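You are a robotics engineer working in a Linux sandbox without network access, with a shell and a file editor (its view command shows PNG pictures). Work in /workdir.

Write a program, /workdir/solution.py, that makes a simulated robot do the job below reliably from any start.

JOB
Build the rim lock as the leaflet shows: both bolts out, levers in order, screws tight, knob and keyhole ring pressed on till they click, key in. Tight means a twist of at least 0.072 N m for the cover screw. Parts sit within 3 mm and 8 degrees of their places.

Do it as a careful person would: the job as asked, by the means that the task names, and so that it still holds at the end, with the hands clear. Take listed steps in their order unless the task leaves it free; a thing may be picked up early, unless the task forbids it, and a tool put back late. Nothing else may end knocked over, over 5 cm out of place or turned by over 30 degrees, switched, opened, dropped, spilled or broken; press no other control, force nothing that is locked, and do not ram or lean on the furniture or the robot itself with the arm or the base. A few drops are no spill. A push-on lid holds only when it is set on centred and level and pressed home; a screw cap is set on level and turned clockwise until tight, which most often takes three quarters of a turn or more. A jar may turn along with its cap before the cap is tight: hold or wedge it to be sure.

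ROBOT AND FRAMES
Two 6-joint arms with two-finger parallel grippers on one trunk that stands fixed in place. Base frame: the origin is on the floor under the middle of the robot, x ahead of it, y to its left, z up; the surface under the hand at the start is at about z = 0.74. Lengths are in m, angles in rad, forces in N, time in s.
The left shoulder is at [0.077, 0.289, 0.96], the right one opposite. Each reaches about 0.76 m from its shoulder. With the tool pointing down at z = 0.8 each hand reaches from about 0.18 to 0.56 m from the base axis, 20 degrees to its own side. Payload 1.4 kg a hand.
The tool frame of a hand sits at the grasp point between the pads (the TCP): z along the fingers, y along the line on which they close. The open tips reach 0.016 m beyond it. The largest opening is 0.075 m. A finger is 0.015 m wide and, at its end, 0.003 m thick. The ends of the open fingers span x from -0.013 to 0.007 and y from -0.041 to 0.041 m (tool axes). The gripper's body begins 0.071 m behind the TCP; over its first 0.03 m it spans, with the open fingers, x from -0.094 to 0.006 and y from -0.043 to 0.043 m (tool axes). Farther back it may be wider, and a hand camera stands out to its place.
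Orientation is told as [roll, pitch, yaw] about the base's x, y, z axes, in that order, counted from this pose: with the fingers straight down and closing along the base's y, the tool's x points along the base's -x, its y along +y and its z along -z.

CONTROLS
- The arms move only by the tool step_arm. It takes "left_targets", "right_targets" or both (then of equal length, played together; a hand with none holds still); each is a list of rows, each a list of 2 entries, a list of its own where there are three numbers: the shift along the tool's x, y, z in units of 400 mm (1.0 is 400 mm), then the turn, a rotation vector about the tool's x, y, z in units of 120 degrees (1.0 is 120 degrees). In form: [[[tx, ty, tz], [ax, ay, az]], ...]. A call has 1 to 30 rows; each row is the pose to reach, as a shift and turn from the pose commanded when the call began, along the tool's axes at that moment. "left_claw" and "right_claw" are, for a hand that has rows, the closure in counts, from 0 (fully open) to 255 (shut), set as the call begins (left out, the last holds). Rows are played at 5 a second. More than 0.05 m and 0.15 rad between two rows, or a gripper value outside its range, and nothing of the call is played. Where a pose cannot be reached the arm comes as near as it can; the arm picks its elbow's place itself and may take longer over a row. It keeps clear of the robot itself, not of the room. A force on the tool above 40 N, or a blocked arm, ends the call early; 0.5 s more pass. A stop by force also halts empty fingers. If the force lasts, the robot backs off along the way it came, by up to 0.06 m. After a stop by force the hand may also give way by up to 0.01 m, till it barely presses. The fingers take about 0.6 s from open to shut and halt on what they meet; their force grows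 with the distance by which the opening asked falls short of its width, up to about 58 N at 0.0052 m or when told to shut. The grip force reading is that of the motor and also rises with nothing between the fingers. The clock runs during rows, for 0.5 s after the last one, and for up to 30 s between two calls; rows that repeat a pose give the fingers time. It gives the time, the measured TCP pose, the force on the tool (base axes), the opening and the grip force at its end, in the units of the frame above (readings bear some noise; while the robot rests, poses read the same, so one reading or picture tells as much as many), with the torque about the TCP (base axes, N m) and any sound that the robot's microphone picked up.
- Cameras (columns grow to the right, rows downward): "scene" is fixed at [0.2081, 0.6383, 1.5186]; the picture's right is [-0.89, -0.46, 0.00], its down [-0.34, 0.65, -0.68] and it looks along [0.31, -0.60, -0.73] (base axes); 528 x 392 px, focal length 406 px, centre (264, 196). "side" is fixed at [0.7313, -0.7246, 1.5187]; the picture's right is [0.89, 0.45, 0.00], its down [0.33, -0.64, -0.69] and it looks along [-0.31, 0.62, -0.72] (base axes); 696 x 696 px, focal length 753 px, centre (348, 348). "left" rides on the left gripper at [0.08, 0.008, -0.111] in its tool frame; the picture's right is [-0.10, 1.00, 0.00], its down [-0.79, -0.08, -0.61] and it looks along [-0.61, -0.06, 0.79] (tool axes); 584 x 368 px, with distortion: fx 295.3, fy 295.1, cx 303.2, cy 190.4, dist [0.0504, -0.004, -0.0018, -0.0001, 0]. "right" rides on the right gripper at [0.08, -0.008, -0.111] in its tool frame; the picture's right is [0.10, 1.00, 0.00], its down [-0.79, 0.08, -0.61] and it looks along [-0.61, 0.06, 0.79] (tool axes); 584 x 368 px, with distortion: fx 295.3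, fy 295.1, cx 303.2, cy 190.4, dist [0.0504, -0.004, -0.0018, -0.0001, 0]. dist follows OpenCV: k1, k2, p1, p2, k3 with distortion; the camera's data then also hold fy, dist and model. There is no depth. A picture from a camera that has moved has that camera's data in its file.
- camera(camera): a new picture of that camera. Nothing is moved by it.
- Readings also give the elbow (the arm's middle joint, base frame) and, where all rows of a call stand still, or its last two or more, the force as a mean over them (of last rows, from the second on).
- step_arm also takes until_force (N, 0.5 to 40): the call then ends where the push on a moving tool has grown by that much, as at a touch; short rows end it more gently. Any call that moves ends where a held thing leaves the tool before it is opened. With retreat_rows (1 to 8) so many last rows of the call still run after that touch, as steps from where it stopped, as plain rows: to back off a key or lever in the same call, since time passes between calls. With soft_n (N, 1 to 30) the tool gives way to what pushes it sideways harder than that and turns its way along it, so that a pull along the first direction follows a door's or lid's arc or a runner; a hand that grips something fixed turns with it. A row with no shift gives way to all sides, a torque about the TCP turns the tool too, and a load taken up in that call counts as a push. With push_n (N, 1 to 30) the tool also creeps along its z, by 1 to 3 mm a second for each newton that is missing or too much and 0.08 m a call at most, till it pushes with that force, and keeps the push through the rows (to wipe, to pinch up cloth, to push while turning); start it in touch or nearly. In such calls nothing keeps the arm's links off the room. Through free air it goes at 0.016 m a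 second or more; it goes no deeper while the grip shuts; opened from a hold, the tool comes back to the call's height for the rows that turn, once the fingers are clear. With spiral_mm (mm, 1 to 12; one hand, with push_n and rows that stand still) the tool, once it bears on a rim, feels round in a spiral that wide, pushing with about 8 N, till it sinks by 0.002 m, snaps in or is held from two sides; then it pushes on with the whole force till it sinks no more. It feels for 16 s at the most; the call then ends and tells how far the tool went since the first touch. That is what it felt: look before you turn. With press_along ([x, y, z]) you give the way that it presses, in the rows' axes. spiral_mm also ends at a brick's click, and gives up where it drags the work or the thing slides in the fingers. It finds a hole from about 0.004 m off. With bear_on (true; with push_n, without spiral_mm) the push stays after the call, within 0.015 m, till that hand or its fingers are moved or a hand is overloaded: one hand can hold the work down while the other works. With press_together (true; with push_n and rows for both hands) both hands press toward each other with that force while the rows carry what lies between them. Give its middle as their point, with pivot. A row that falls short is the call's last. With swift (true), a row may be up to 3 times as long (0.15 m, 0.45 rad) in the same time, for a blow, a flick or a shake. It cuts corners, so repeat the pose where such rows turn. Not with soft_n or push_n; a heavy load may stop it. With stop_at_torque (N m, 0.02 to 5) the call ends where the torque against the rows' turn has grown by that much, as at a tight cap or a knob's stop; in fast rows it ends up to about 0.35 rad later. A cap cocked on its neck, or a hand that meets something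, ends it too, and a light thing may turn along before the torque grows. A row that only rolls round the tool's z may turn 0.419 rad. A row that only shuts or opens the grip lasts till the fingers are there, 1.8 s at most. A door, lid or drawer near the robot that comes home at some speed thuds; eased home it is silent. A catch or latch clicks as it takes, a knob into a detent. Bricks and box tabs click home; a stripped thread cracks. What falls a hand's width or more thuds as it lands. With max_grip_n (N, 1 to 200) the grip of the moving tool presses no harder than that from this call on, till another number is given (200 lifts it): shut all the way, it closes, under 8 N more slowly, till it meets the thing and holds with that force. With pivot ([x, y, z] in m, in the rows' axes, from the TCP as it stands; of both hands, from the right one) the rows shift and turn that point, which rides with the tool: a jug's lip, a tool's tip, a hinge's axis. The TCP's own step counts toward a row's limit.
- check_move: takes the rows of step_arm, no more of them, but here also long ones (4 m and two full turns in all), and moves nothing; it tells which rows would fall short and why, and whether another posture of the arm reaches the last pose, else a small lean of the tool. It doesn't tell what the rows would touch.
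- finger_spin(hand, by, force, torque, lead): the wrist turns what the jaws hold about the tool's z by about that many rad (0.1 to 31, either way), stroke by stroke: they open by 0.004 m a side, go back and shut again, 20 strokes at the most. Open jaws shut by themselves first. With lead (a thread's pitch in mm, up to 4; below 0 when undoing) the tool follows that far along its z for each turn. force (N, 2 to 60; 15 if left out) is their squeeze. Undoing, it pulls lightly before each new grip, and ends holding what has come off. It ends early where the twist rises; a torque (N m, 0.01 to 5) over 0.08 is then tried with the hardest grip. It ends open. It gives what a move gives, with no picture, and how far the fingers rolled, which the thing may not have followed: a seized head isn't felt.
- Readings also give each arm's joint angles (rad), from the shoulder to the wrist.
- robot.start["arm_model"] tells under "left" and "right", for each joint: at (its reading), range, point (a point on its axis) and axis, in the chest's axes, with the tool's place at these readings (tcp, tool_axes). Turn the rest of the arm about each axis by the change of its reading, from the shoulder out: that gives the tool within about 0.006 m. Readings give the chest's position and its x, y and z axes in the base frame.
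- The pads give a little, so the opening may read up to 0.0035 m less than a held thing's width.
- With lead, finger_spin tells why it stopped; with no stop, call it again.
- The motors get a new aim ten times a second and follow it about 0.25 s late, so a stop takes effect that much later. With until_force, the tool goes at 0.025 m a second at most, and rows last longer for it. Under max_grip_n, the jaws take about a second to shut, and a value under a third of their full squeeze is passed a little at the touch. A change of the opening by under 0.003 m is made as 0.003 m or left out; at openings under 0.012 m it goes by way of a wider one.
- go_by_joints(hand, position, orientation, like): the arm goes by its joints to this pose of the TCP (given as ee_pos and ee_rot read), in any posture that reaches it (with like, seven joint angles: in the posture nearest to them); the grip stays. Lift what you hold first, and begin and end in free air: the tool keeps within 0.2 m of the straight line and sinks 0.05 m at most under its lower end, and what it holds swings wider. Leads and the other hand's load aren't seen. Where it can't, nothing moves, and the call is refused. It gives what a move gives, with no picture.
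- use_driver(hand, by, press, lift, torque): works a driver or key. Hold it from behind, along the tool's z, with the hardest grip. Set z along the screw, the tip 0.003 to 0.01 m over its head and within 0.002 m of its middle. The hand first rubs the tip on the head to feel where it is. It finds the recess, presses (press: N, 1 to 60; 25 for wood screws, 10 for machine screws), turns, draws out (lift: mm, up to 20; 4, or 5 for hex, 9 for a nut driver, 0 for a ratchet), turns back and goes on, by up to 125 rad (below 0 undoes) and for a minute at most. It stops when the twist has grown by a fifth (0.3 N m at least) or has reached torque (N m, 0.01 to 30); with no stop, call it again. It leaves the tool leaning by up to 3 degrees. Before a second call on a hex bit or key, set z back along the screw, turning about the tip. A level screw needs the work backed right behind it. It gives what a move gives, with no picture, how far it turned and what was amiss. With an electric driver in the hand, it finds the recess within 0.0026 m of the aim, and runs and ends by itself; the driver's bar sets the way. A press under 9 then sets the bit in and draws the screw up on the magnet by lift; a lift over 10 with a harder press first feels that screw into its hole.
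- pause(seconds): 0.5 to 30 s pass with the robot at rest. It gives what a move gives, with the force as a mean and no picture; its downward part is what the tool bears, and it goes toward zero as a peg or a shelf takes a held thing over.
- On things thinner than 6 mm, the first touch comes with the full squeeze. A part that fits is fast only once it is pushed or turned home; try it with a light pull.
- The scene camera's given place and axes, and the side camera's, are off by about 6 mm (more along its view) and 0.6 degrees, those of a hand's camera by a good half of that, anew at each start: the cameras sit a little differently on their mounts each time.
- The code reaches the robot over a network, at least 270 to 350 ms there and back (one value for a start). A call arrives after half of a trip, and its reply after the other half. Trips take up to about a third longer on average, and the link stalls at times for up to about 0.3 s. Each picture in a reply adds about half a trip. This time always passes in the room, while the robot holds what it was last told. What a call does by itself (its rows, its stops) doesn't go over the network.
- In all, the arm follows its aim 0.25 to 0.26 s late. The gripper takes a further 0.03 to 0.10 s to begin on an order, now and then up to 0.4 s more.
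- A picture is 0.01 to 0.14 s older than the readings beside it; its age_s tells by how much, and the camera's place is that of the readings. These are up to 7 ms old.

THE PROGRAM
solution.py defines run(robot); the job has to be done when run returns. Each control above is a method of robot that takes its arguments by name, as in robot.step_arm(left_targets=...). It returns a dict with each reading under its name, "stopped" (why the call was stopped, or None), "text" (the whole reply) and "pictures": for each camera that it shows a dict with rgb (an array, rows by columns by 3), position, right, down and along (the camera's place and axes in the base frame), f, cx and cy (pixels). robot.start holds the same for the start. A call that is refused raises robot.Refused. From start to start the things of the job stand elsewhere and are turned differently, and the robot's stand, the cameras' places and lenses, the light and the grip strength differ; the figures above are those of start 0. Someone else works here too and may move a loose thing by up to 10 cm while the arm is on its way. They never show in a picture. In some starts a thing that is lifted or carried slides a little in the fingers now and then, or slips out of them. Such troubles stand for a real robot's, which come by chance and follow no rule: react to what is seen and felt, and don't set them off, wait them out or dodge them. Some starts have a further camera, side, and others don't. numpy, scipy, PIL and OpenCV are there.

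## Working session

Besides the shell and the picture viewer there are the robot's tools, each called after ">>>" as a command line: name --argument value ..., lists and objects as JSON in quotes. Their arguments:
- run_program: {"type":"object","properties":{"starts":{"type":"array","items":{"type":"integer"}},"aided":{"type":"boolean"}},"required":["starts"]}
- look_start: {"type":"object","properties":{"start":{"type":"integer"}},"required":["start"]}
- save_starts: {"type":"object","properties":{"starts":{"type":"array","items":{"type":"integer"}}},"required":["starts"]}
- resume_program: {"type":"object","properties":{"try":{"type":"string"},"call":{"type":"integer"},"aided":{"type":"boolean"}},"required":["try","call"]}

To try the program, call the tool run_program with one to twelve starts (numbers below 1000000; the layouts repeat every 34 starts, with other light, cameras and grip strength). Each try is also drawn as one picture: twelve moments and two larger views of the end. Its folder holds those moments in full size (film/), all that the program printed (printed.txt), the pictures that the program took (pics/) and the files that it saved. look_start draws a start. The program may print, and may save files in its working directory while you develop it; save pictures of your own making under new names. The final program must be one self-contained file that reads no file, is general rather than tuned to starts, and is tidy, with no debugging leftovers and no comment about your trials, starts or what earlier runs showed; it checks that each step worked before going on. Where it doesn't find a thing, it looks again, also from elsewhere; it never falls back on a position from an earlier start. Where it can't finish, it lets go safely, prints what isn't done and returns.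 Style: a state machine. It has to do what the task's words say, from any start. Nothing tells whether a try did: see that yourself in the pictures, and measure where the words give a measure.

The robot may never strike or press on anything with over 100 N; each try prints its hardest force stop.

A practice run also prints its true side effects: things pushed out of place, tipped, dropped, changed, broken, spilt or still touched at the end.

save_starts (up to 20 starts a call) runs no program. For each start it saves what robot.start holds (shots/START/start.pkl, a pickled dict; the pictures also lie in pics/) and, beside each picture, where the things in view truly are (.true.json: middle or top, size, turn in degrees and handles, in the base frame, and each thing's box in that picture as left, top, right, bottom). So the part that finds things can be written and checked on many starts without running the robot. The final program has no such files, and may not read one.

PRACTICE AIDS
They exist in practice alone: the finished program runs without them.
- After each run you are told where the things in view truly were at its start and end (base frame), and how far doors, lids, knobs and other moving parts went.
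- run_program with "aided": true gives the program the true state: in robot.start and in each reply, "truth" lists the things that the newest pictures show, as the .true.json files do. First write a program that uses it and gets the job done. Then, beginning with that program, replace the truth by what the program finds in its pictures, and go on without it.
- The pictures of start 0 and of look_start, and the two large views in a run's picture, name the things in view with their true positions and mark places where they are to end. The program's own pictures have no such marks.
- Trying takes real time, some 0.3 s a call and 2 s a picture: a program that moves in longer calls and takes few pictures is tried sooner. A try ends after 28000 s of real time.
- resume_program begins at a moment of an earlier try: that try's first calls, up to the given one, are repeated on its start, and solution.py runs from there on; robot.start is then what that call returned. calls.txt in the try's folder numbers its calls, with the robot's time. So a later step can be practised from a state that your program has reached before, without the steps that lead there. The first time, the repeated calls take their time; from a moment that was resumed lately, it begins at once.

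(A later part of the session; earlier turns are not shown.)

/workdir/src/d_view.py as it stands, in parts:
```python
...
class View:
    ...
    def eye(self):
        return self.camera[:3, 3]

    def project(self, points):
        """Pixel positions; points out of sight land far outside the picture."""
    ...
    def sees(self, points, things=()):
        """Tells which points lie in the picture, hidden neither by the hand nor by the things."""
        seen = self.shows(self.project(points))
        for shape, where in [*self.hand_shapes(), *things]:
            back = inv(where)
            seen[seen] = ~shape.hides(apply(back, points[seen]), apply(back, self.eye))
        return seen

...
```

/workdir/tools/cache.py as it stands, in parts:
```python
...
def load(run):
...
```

View /tmp/a.png

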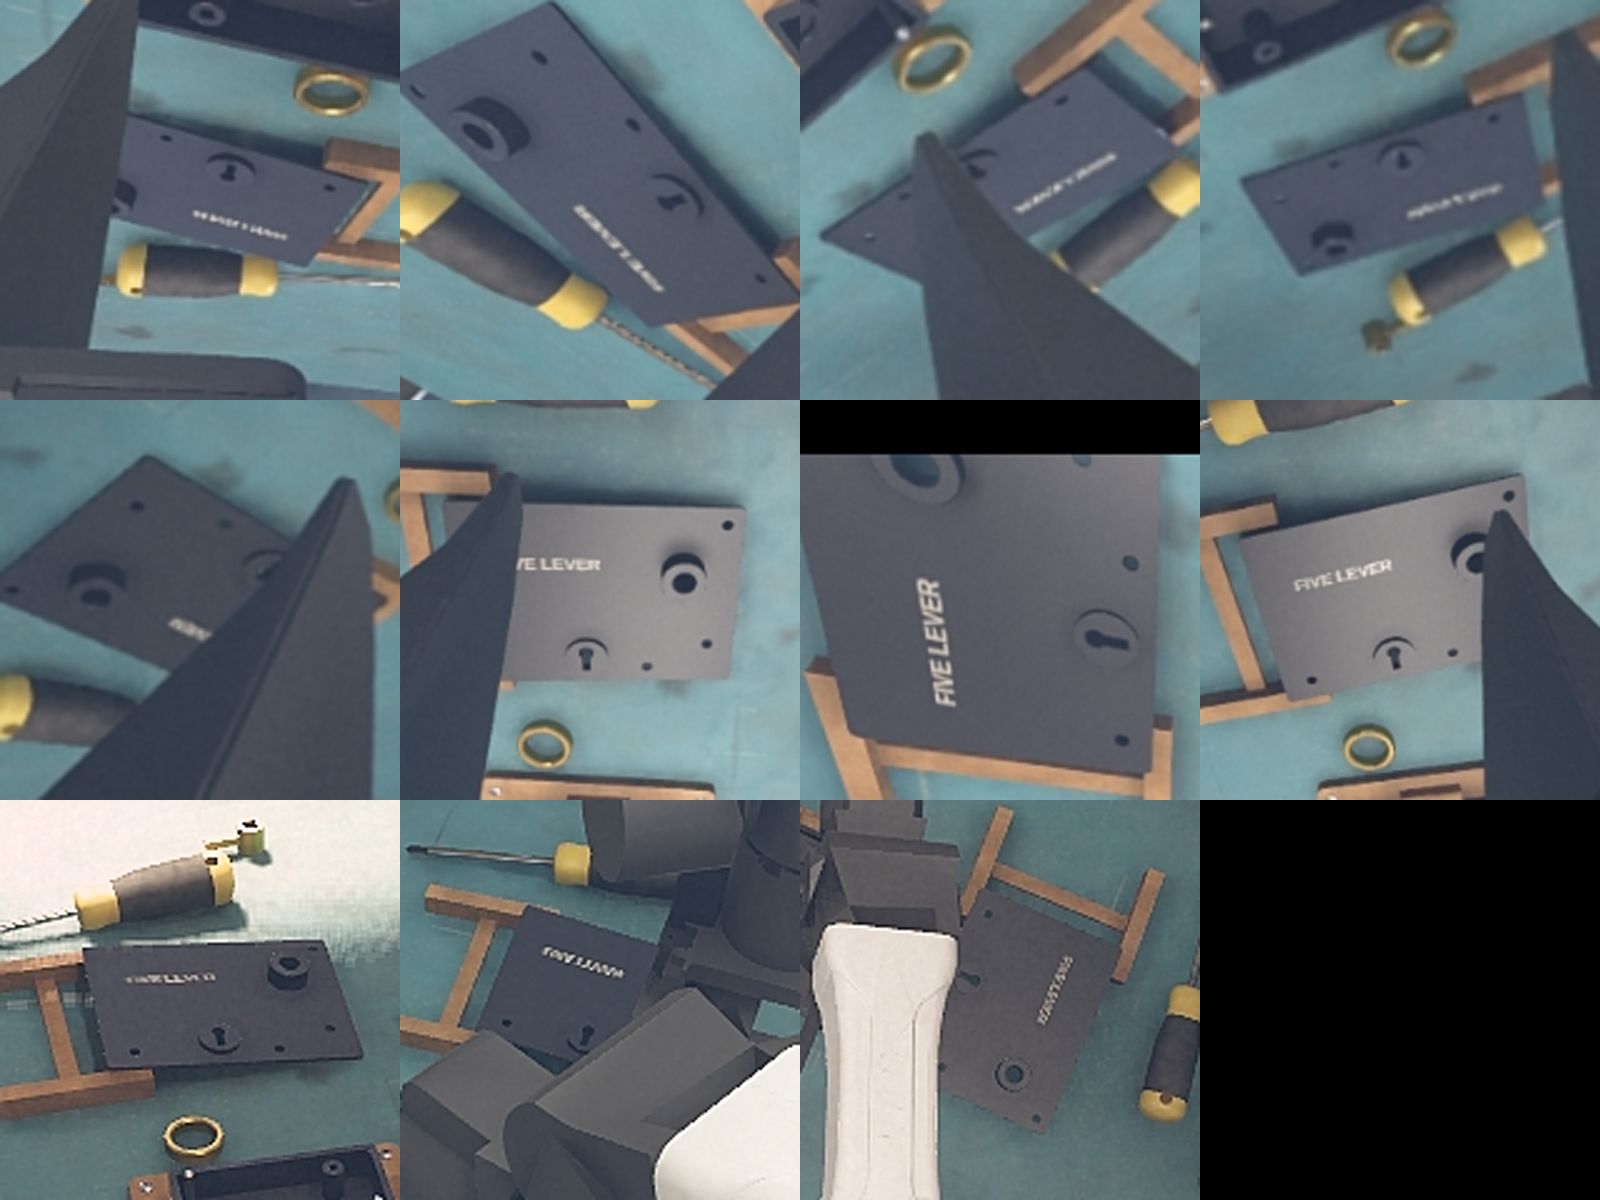

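```bash
cd /workdir && cat > /tmp/v.py <<'EOF'
import sys; sys.path.insert(0,'/workdir/tools')
from cache import *
B=load('047_start134'); m=np.array([177,33,746.]); ims=[]
vs=sorted([v for v in B.views if v.sees(m[None]).all()],key=lambda v:np.linalg.norm(v.eye-m))
for v in vs[:6]:
    im=v.rgb[:,:,::-1].copy()
    for x,z,col in ((160,860,(0,0,255)),(160,740,(0,255,255)),(160,800,(0,255,0))):
        u=v.project(np.array([[x,y,z] for y in range(-400,400,10)],float)); 
        for p in u: cv2.circle(im,tuple(p.astype(int).clip(-9999,9999).tolist()),1,col,-1)
    cv2.circle(im,tuple(v.project(m[None])[0].astype(int).tolist()),20,(255,0,255),1)
    ims.append(cv2.resize(im,(533,336))); print(v.vid,v.eye.round())
while len(ims)<6: ims.append(ims[0]*0)
sc=cv2.imread('/workdir/shots/5030/pics/000_scene.png'); sd=cv2.imread('/workdir/shots/5030/pics/000_side.png'); 
row=np.zeros((520,1599,3),np.uint8); row[:520,:700]=cv2.resize(sc,(700,520))
if sd is not None: row[:520,700:1220]=cv2.resize(sd,(520,520))
cv2.imwrite('/tmp/a.png',np.vstack([np.hstack(ims[:3]),np.hstack(ims[3:]),row]))
EOF
rm -f /tmp/a.png; OMP_NUM_THREADS=1 python3 /tmp/v.py
```

```text
82 [ 298.  -98. 1026.]
138 [167. 289. 967.]
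43 [ 206.  213. 1050.]
129 [170. 327. 968.]
65 [ 325.  -77. 1112.]
75 [ 356.  295. 1064.]
```

View /tmp/a.png

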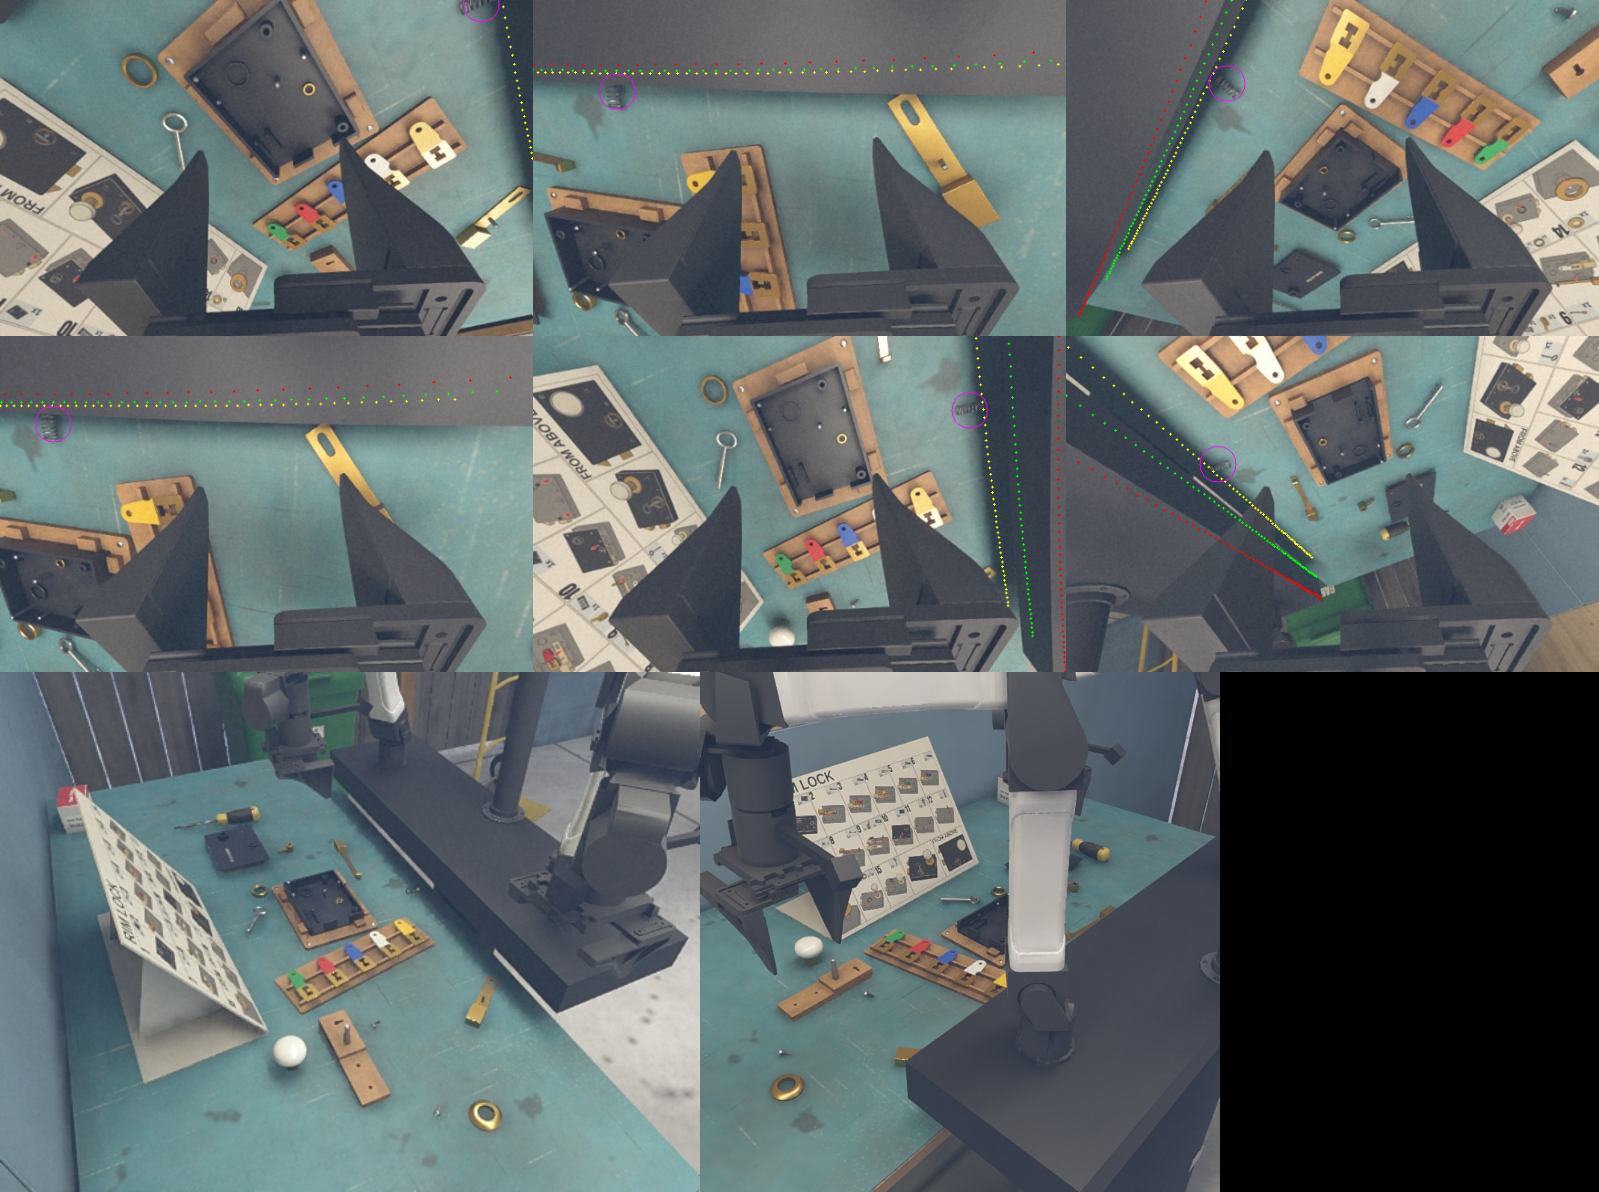

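```bash
cd /workdir && grep -h -B3 "fell short" runs/047_start1*/log.txt | grep -v "^--" | cut -c1-420 | head -30; grep -A12 "SETBACK pick first screw Trace" runs/047_start137/log.txt | head -24 | cut -c1-200
```

```text
1235 3206.3     travel right 4.2 s [2.2 0.7 1.0][-0.0 -0.2 0.4]
1238 3213.3     travel right 5.7 s [0.2 -0.5 0.5][-0.1 0.2 0.4]
1241 3221.3    <step_arm {}> left hand out of reach, approached as far as the arm can: row 11 (row 11: the arm would meet the robot's body; short by 0.012 m and 0.07 rad) {}
1241 3221.3 SETBACK find spring Setback('the left hand fell short of a pose')
   3    6.2     travel right 6.2 s [0.2 2.3 0.3][-0.0 0.0 0.3]
   6   10.8     travel left 4.6 s [-0.1 1.1 -0.0][0.3 -0.0 -0.1]
   9   16.6    <step_arm {}> right hand out of reach, approached as far as the arm can: row 12 (row 12: the arm would meet the robot's body; short by 0.013 m and 0.017 rad) {}
   9   16.6 SETBACK survey None Setback('the right hand fell short of a pose')
 151  428.8     travel left 5.7 s [0.1 1.6 -0.1][0.1 0.2 0.1]
 155  442.3     travel left 12.2 s [-0.2 -0.0 1.3][0.0 -0.1 0.2]
 158  447.7    <step_arm {}> left hand out of reach, approached as far as the arm can: row 14 (row 14: the arm would meet the robot's body; short by 0.013 m and 0.0 rad) {}
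 158  447.7 SETBACK survey None Setback('the left hand fell short of a pose')
1001 2578.7       ease  [-0.5 -0.2 -0.5][-0.0 -0.0 -0.2]
1003 2580.0    track v[1003] SCREW score 0.12 moved [-0.3 -4.9 0.1][0.1 -0.0 -6.2]
1004 2582.1    <step_arm {}> right hand out of reach, approached as far as the arm can: row 4 (row 4: joint 6 at its end (1 is at the shoulder); short by 0.009 m and 0.052 rad) {}
1004 2582.1 SETBACK pick first screw Setback('the right hand fell short of a pose')
  54  110.7     travel left 10.5 s [1.0 -1.9 -1.8][-0.2 0.2 0.1]
  57  116.4     travel left 4.5 s [1.2 -2.0 2.8][0.2 -0.3 0.1]
  60  123.5    <step_arm {}> left hand out of reach, approached as far as the arm can: row 22 (row 22: the arm would meet the robot's body; short by 0.02 m and 0.07 rad) {}
  60  123.5 SETBACK survey None Setback('the left hand fell short of a pose')
 648 1656.4 SETBACK pick first screw Traceback (most recent call last):
  File "solution.py", line 2814, in traced
    try: return state()
                ~~~~~^^
  File "solution.py", line 2584, in pick
    opening = roomiest_opening(part.where @ grip.tool, grip.width, grip.slack, self.bench.others())
  File "solution.py", line 1848, in roomiest_opening
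    return openings[np.min([gaps(points, things).min(1), (openings - width) / 2, 9 - 3 * dip], axis=0).argmax()]
                    ~~~~~~~~~~~~~~~~~~~~~~~~~~~~~~~~~~~~~~~~~~~~~~~~~~~~~~~~~~~~~~~~~~~~~~~~~~~~~~~~~~~~~~~~~^^
ValueError: attempt to get argmax of an empty sequence

 648 1656.4 == recover first screw (real 2221 s, cpu 184 s, 311 MB)
 650 1663.3     opening right 78.9 -> 74.9 tool went [-0.1 -0.0 -0.5]
--
 665 1700.6 SETBACK pick first screw Traceback (most recent call last):
  File "solution.py", line 2814, in traced
    try: return state()
                ~~~~~^^
  File "solution.py", line 2584, in pick
    opening = roomiest_opening(part.where @ grip.tool, grip.width, grip.slack, self.bench.others())
  File "solution.py", line 1848, in roomiest_opening
    return openings[np.min([gaps(points, things).min(1), (openings - width) / 2, 9 - 3 * dip], axis=0).argmax()]
                    ~~~~~~~~~~~~~~~~~~~~~~~~~~~~~~~~~~~~~~~~~~~~~~~~~~~~~~~~~~~~~~~~~~~~~~~~~~~~~~~~~~~~~~~~~^^
ValueError: attempt to get argmax of an empty sequence
```

```bash
cd /workdir && for s in 141 142 145; do echo "--- $s"; grep -B22 -m1 "SETBACK pick green" runs/047_start$s/log.txt | cut -c1-200; done
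```

```text
--- 141
 286  755.8    track v[286] CASE score 0.61 moved [1.0 0.0 0.3][0.1 -0.5 -0.0]
 287  762.5     travel right 6.7 s [0.4 -0.1 -1.7][-0.2 0.3 0.3]
 289  763.9    track v[289] CASE score 0.54 moved [0.7 0.0 0.1][0.0 -0.1 -0.1]
 289  763.9    track v[286, 289] LEVER score 0.65 moved [-0.0 0.0 0.3][-0.5 -1.4 0.1]
 289  763.9    CONVINCING yellow lever score 0.65 agreement 0.98
 289  763.9 == next_part yellow lever (real 1219 s, cpu 149 s, 309 MB)
 289  763.9 == choose green lever (real 1219 s, cpu 149 s, 309 MB)
 289  763.9    plan left cost 9.1 width 8 at [622.2 97.1 755.4] tilt 30° relay to [307.3 -38.4 740.0]
 289  763.9 == pick green lever (real 1220 s, cpu 150 s, 312 MB)
 290  769.4     travel right 5.5 s [1.8 0.2 -0.8][-0.0 0.1 -0.3]
 291  771.1     opening left 22.0 -> 21.6 tool went [-1.3 -0.4 0.1]
 292  777.0     travel left 5.9 s [1.1 2.8 2.9][-0.1 -0.1 0.3]
 294  778.4    track v[294] LEVER score 0.56 moved [0.2 0.7 -0.9][0.2 0.1 0.3]
 295  780.8     opening left 12.5 -> 12.6 tool went [-1.2 0.3 -2.8]
 296  783.7       ease  [-0.1 1.6 2.4][0.1 -0.0 0.1]
 298  785.0    track v[298] LEVER score 0.57 moved [0.2 0.4 -0.9][0.2 0.2 0.0]
 299  789.1       ease onward [2.3 -0.9 2.9][-0.0 -0.6 -0.0]
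 300  792.3       ease onward [3.4 0.5 5.3][-0.0 -0.8 0.3]
 301  795.6       ease onward [2.4 0.4 5.1][-0.0 -0.6 0.3]
 302  798.8       ease onward [2.9 0.8 5.6][-0.0 -0.7 0.2]
 303  802.2       ease onward [2.8 0.8 5.4][-0.1 -0.7 0.3]
 304  805.4       ease onward [3.0 0.4 5.4][-0.0 -0.8 0.2]
 304  805.4 SETBACK pick green lever Setback('something is in the way of the left hand')
--- 142
 306  810.3    track v[306] CASE score 0.51 moved [1.0 -0.0 0.0][-0.1 -0.2 0.1]
 307  815.5     travel right 5.2 s [0.3 -1.0 -2.6][0.2 0.3 -0.1]
 309  816.8    track v[309] CASE score 0.49 moved [0.2 0.1 0.2][0.0 -0.1 0.2]
 309  816.8    track v[306, 309] LEVER score 0.67 moved [0.4 -0.7 0.6][-0.0 -0.2 0.0]
 309  816.8    CONVINCING yellow lever score 0.67 agreement 0.98
 309  816.8 == next_part yellow lever (real 1287 s, cpu 164 s, 309 MB)
 309  816.8 == choose green lever (real 1287 s, cpu 164 s, 309 MB)
 309  816.8    plan left cost 10.2 width 8 at [622.6 -1.4 755.5] tilt 37° relay to [269.8 -75.3 740.0]
 309  816.8 == pick green lever (real 1288 s, cpu 165 s, 311 MB)
 310  824.2     travel right 7.4 s [1.9 0.2 -0.1][-0.1 -0.1 0.2]
 311  826.2     opening left 22.0 -> 22.2 tool went [0.6 0.1 1.0]
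 312  832.7     travel left 6.5 s [0.9 1.7 0.9][0.0 0.0 0.3]
 314  834.0    track v[314] LEVER score 0.52 moved [0.6 0.9 -0.9][0.2 0.3 0.9]
 315  836.4     opening left 14.0 -> 14.4 tool went [-0.0 0.0 -0.1]
 316  839.2       ease  [-0.4 1.2 1.0][-0.0 0.2 0.2]
 318  840.5    track v[318] LEVER score 0.51 moved [-0.6 -0.5 -1.1][0.1 0.1 0.2]
 319  844.2       ease onward [-1.2 2.2 1.1][0.2 0.1 0.1]
 320  847.4       ease onward [-0.6 1.2 3.8][-0.1 -0.1 0.3]
 321  850.6       ease onward [1.3 0.7 4.8][-0.1 -0.3 0.1]
 322  853.8       ease onward [0.1 0.2 5.2][-0.0 -0.2 0.2]
 323  857.0       ease onward [0.5 0.1 5.5][-0.1 -0.4 0.1]
 324  860.3       ease onward [0.9 0.6 5.8][-0.1 -0.1 0.3]
 324  860.3 SETBACK pick green lever Setback('something is in the way of the left hand')
--- 145
 322  864.8    track v[322] CASE score 0.58 moved [-0.4 -0.2 -0.1][0.1 -0.0 0.0]
 323  869.6     travel right 4.8 s [1.1 -1.5 -3.2][0.1 0.3 -0.2]
 325  871.0    track v[325] CASE score 0.60 moved [-0.2 0.3 -0.1][0.1 -0.2 0.1]
 325  871.0    track v[322, 325] LEVER score 0.62 moved [-0.5 -0.3 1.0][0.2 -3.5 2.3]
 325  871.0    CONVINCING yellow lever score 0.62 agreement 0.98
 325  871.0 == next_part yellow lever (real 1312 s, cpu 158 s, 318 MB)
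 325  871.0 == choose green lever (real 1312 s, cpu 158 s, 318 MB)
 325  871.0    plan left cost 9.7 width 8 at [609.4 101.5 755.4] tilt 30° relay to [305.5 -5.9 740.0]
 325  871.0 == pick green lever (real 1313 s, cpu 158 s, 321 MB)
 326  878.2     travel right 7.2 s [0.1 0.9 -1.0][0.4 0.3 0.3]
 327  879.9     opening left 22.0 -> 21.6 tool went [-0.9 0.4 -0.4]
 328  885.9     travel left 6.0 s [-0.4 2.0 1.6][-0.2 0.3 0.1]
 330  887.3    track v[330] LEVER score 0.59 moved [-0.4 0.2 -1.1][0.2 0.2 0.4]
 331  889.5     opening left 14.0 -> 13.5 tool went [1.0 -0.2 0.0]
 332  892.4       ease  [-0.6 -0.2 -1.5][-0.0 0.3 -0.1]
 334  893.8    track v[334] LEVER score 0.59 moved [-0.4 -0.6 -1.0][0.2 0.1 0.2]
 335  897.7       ease onward [2.3 -0.7 4.2][-0.2 -0.3 0.0]
 336  900.9       ease onward [3.2 -0.7 5.2][-0.2 -0.5 0.1]
 337  904.2       ease onward [3.1 -0.8 5.2][-0.4 -0.6 0.0]
 338  907.6       ease onward [3.8 -1.3 5.1][-0.3 -0.8 -0.0]
 339  910.9       ease onward [2.3 -1.4 5.0][-0.3 -0.7 -0.1]
 340  914.1       ease onward [2.7 -2.2 5.2][-0.3 -0.6 -0.2]
 340  914.1 SETBACK pick green lever Setback('something is in the way of the left hand')
```

```bash
cd /workdir && ls && wc -l src/*.py && cat src/a_head.py src/i_bench.py
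```

```text
bak
dev
pics
runs
shots
solution.py
src
start0
tools
    98 src/a_head.py
   288 src/b_shape.py
    87 src/c_shapes.py
   134 src/d_view.py
    80 src/d_wfit.py
   187 src/e_find.py
    65 src/e_kin.py
   360 src/f_arm.py
   223 src/g_parts.py
    84 src/h_calib.py
   215 src/i_bench.py
   261 src/j_plan.py
   148 src/k_hold.py
   201 src/k_hunt.py
    70 src/k_screw.py
   263 src/l_job.py
  2764 total
"""Builds the rim lock with two arms, guided by the hand cameras.

Lengths are in millimetres and poses are 4x4 matrices in the robot's base frame.
"""
import functools
import itertools
import re
import zlib
from dataclasses import dataclass, field

import cv2
import numpy as np
from scipy import ndimage
from scipy.spatial import ConvexHull
from scipy.spatial.transform import Rotation

TABLE, TABLE_COLOUR = 740.0, np.array([0.775, 1.0, 1.015])
X, Y, Z = np.eye(3)
HAND_DOWN = np.diag([-1.0, 1.0, -1.0])


class Setback(Exception):
    """A step did not work out; the state machine may try it again."""


# ---------------------------------------------------------------- poses

def unit(v):
    return v / (np.linalg.norm(v, axis=-1, keepdims=True) + 1e-12)


def rot(vector):
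    return Rotation.from_rotvec(vector).as_matrix()


def turn(axis, degrees):
    return rot(np.asarray(axis) * np.radians(degrees))


def rotvec(matrix):
    return Rotation.from_matrix(matrix).as_rotvec()


def pose(p=(0, 0, 0), r=None):
    t = np.eye(4)
    t[:3, 3] = p
    if r is not None:
        t[:3, :3] = r
    return t


def flat(x, y, z, yaw=0.0):
    return pose((x, y, z), turn(Z, yaw))


def inv(t):
    return pose(-t[:3, :3].T @ t[:3, 3], t[:3, :3].T)


def apply(t, points):
    return np.asarray(points) @ t[:3, :3].T + t[:3, 3]


def apply_each(poses, points):
    return points @ np.swapaxes(poses[..., :3, :3], -1, -2) + poses[..., None, :3, 3]


def shifted(t, by):
    return pose(t[:3, 3] + by, t[:3, :3])


def nudged(t, twist, about):
    """Shifts t by twist[:3] and turns it by twist[3:] round the point `about`."""
    r = rot(twist[3:])
    return pose(about + twist[:3] + r @ (t[:3, 3] - about), r @ t[:3, :3])


def twist_between(a, b, point):
    """The shift of a point of a thing, and its turn, as it goes from pose a to pose b."""
    return np.r_[apply(b, point) - apply(a, point), rotvec(b[:3, :3] @ a[:3, :3].T)]


def angle_between(a, b):
    return np.degrees(np.linalg.norm(rotvec(a[:3, :3] @ b[:3, :3].T)))


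def heading(v):
    return np.degrees(np.arctan2(v[1], v[0]))


def steps(limit, step):
    return np.arange(-int(limit / step), int(limit / step) + 1) * step


def sigmas(shift, degrees):
    return np.r_[np.ones(3) * shift, np.radians(np.ones(3) * degrees)]




# ---------------------------------------------------------------- what is known of the bench

class Bench:
    """The things on the bench, where they are, and the pictures that tell so."""
    HEADROOM, CLOSE = 22, (200, 230, 270, 340, 420)
    SPOTS = np.array(list(itertools.product(range(210, 820, 20), range(-530, 540, 20), [TABLE])))

    def __init__(self, arms):
        self.arms = arms
        self.case, self.rack, self.stand, self.driver = fixtures()
        self.parts = [*works(), *trim()]
        self.named = {part.name: part for part in self.parts}
        self.things = [self.case, self.rack, self.stand, self.driver, *self.parts]
        self.views, self.bench_views, self.lock_views = [], [], []
        self.rounds = 0
        self.clutter = None

    def others(self, *things):
        return [(other.shape, other.where) for other in self.things if other.where is not None and other not in things]

    def over_lock(self, point, margin):
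        return all(np.abs(apply(inv(self.case.where), point)[:2]) < np.add((75, 56), margin))

    def match(self, views, part, where):
        """A match for a part near a pose, by the cue that shows its edges best there."""
        cue = "shade" if self.over_lock(apply(where, part.shape.centre), 5) else part.cue
        return Match(views, part.shape, self.others(part), cue)

    def roof(self, points):
        """The height of whatever stands on the bench beneath or beside each point."""
        heights = self.clutter.roof(points)
        for shape, where in self.others():
            corners = apply(where, np.vstack(shape.corners))
            near = ((points > corners.min(0) - 20) & (points < corners.max(0) + 20))[..., :2].all(-1)
            heights[near] = np.maximum(heights[near], corners[:, 2].max())
        return heights

    def leaflet_gap(self, points):
        return self.clutter.leaflet_gap(points)

    def use(self, arm):
        """Gets the other arm out of the way of this one."""
        for other in self.arms:
            if other is not arm:
                other.park()
        return arm

    def look_at(self, spot, distances=CLOSE):
        """A picture of a spot from the hand that can see it from most nearly above."""
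        def awkwardness(arm):
            tools, flaws = arm.vantages(spot, distances)
            return (flaws + 0.05 * arm.effort(tools)).min(initial=np.inf)
        return self.use(min(self.arms, key=awkwardness)).look_at(spot, distances)

    def look_twice(self, spot, distances=CLOSE, details=()):
        """Two pictures of a spot, and of some details round it, from well apart; none if it is out of reach."""
        pairs = []
        for arm in self.arms:
            tools, flaws = arm.vantages(spot, distances)
            if len(details) and len(tools):
                own = next(view for view in self.bench_views if view.arm is arm)
                flaws += 3 * (1 - clarity(own, tools @ arm.mount, details)).sum(1)
            pairs.append((*arm.stereo(spot, tools, flaws), arm))
        _, tools, arm = min(pairs, key=lambda pair: pair[0])
        return [self.look_from(arm, tool) for tool in tools]

    def look_from(self, arm, tool):
        self.use(arm).open_wide()
        arm.travel(tool)
        return arm.look()

    # ---- surveying

    def look_round(self):
        """Takes pictures till every spot of the bench has been in plain sight, each time from other places."""
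        rng, views, wanted = np.random.default_rng(self.rounds), [], np.ones(len(self.SPOTS), np.float32)
        self.rounds += 1
        for arm in self.arms:
            self.use(arm).open_wide()
            own = arm.sign * self.SPOTS[:, 1] > 0
            spots = rng.choice(self.SPOTS[own], 200)
            tools = np.concatenate([rng.permutation(arm.vantages(spot, [340])[0])[:12] for spot in spots])
            clarities, chosen = clarity(arm.look(), tools @ arm.mount, self.SPOTS), []
            while (gains := np.minimum(clarities, wanted) @ (own * wanted ** 2)).max() > 1.5:
                chosen.append(gains.argmax())
                wanted = np.maximum(wanted - clarities[chosen[-1]], 0)
            while chosen:
                views.append(self.look_from(arm, tools[chosen.pop(arm.effort(tools[chosen]).argmin())]))
        return views

    def calibrate(self, sightings):
        adjust(self.arms, sightings)
        for view in self.views:
            view.arm.place(view)

    def settle_case(self, sightings):
        """Calibrates on the largest group of sightings of the case that agree."""
        poses = [sighting.view.camera @ sighting.seen for sighting in sightings]
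        agree = np.array([[np.linalg.norm((a - b)[:3, 3]) < 50 and angle_between(a, b) < 15 for b in poses] for a in poses])
        best = np.argmax(agree @ [sighting.score for sighting in sightings])
        self.case.where = poses[best]
        self.calibrate(list(itertools.compress(sightings, agree[best])))

    def survey(self):
        """Finds the case, measures the arms against it, and then finds everything else."""
        self.bench_views = self.look_round()
        self.views += self.bench_views
        for arm in self.arms:
            own = [view for view in self.views if view.arm is arm]
            arm.find_eye([view.picture for view in own])
            for view in own:
                arm.place(view)
        self.views += [self.look_at(place[:3, 3], [380]) for _, place in likely_places(self.case, pose(), self.views, [], 1)]
        sightings = list(filter(None, (first_sighting(self.case, view) for view in self.views)))
        if not sightings:
            raise Setback("the lock case was not found")
        self.settle_case(sightings)
        for arm in self.arms[::-1]:
            for tool in varied_vantages(arm, self.case.middle, 6):
                self.views.append(self.look_from(arm, tool))
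                sightings += filter(None, [first_sighting(self.case, self.views[-1])])
        self.settle_case(sightings)
        plain = [part for part in self.parts if part.colour != "steel"]
        things = [self.rack, self.stand, *sorted(plain, key=lambda part: -part.shape.radius)]
        for _ in range(2):
            for thing in things:
                self.locate(thing, self.views)
            self.calibrate([sighting for view in self.views for thing in (self.case, *things)
                            if thing.where is not None and (sighting := next_sighting(thing, view, self.others(thing)))])
        self.locate(self.driver, self.views)
        self.named["spindle"].where = None if self.stand.where is None else shifted(self.stand.where, Z * 4)
        for name in ("key", "spring", "first screw", "second screw"):
            self.identify(self.named[name], self.views)
        self.clutter = Clutter(self.views, self.others(self.named["cover"]))    # what the cover lies on stays behind
        for arm in self.arms:
            arm.ground = self
        seats = np.vstack([apply(self.case.where @ part.home, part.shape.some(8)) for part in self.parts])
        self.lock_views = [self.register(view) for view in self.look_twice(self.case.middle, (230, 260, 290), seats)]
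        for view in self.bench_views + self.lock_views:
            view.keep(self.things)
        self.views = []

    def sightings(self, thing, views):
        """The places at which some pictures may show a thing, as (likelihood, pose), the likeliest first."""
        for rest in thing.rests:
            bottom = TABLE + apply(rest, np.vstack(thing.shape.corners))[:, 2].min()
            found = search(thing, rest, views, self.others(thing) if bottom < TABLE + 10 else self.others(thing, self.rack))
            if found and found[0][0] > 0.4 * thing.least_score:
                return found
        return []

    def locate(self, thing, views):
        """Looks for a thing in some pictures, and tells how likely it is to lie where it was found."""
        likelihood, where = (self.sightings(thing, views) or [(0, None)])[0]
        found = likelihood > thing.least_score / 2
        thing.where = where if found else None
        thing.tumbled = found and thing.cue == "tint" and sunk_share(thing.shape, where, self.others(thing)) > 0.02
        return likelihood

    def identify(self, part, views):
        """Locates a part with close looks at its likeliest places, since from afar a stain or a glint may pass for it."""
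        part.where = None
        for _, where in self.sightings(part, views)[:4]:
            views += self.look_twice(apply(where, part.shape.centre))
            if self.locate(part, views) > 0.5 * part.least_score + 0.12:
                break

    def sight_lock(self, view, *in_front):
        """The case's pose as a close picture has it."""
        cover = self.named["cover"]
        anchor, place = (cover, cover.home) if cover.fitted else (self.case, pose())
        match = Match([view], anchor.shape, [*self.others(anchor), *in_front])
        _, found = track(match, anchor.where, pose(anchor.middle), sigmas((1.5, 1.5, 0.6), (0.3, 0.3, 0.7)),
                         (steps(6, 1), steps(6, 1), [0], [0], [0], steps(2, 1)))
        return found @ inv(place)

    def register(self, view):
        """Corrects a picture's camera so that it shows the case where that is known to be."""
        view.camera = self.case.where @ inv(self.sight_lock(view)) @ view.camera
        return view


class Clutter:
    """Where the table bears something that is none of the known things."""
    HEIGHT, LAYER = 28, 12

    def __init__(self, views, known):
        chart = Chart(views, TABLE + 3, known, "table")
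        x, y = np.moveaxis(chart.cells[..., :2], -1, 0)
        taken = ndimage.binary_opening(chart.looks[0] < -0.5, np.ones((4, 4)))
        leaflet = ndimage.binary_opening(taken & (x > LEAFLET_FOOT) & (np.abs(y) < 500), np.ones((12, 50)))
        foot = ndimage.minimum_filter1d(np.where(leaflet, x, np.inf).min(0), 25)
        heights = np.where(leaflet, np.minimum((x - foot) / LEAFLET_SLOPE, LEAFLET_TOP), -1)
        heights[-1] = LEAFLET_TOP
        self.low = chart.low
        self.distances = np.array([ndimage.distance_transform_edt(~solid).astype(np.float16) * Chart.CELL for solid in (
            taken, *[heights >= level for level in range(0, LEAFLET_TOP + 1, self.LAYER)])])

    def _at(self, layers, points):
        cells = np.clip(np.rint((points[..., :2] - self.low) / Chart.CELL), 0, np.array(self.distances.shape[1:]) - 1)
        return self.distances[(layers, *np.moveaxis(cells.astype(int), -1, 0))]

    def gap(self, points):
        return np.maximum(self._at(0, points), points[..., 2] - TABLE - self.HEIGHT)

    def roof(self, points):
        tall = np.where(points[..., 0] > LEAFLET_FOOT + 80, 100, self.HEIGHT + 10)
        return TABLE + np.where(self._at(0, points) < 20, tall, 10)

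    def leaflet_gap(self, points):
        """How far points stay from the leaflet that leans at the back of the bench."""
        up = points[..., 2] - TABLE
        return np.maximum(self._at(1 + up.clip(0, LEAFLET_TOP).astype(int) // self.LAYER, points), up - LEAFLET_TOP)
```

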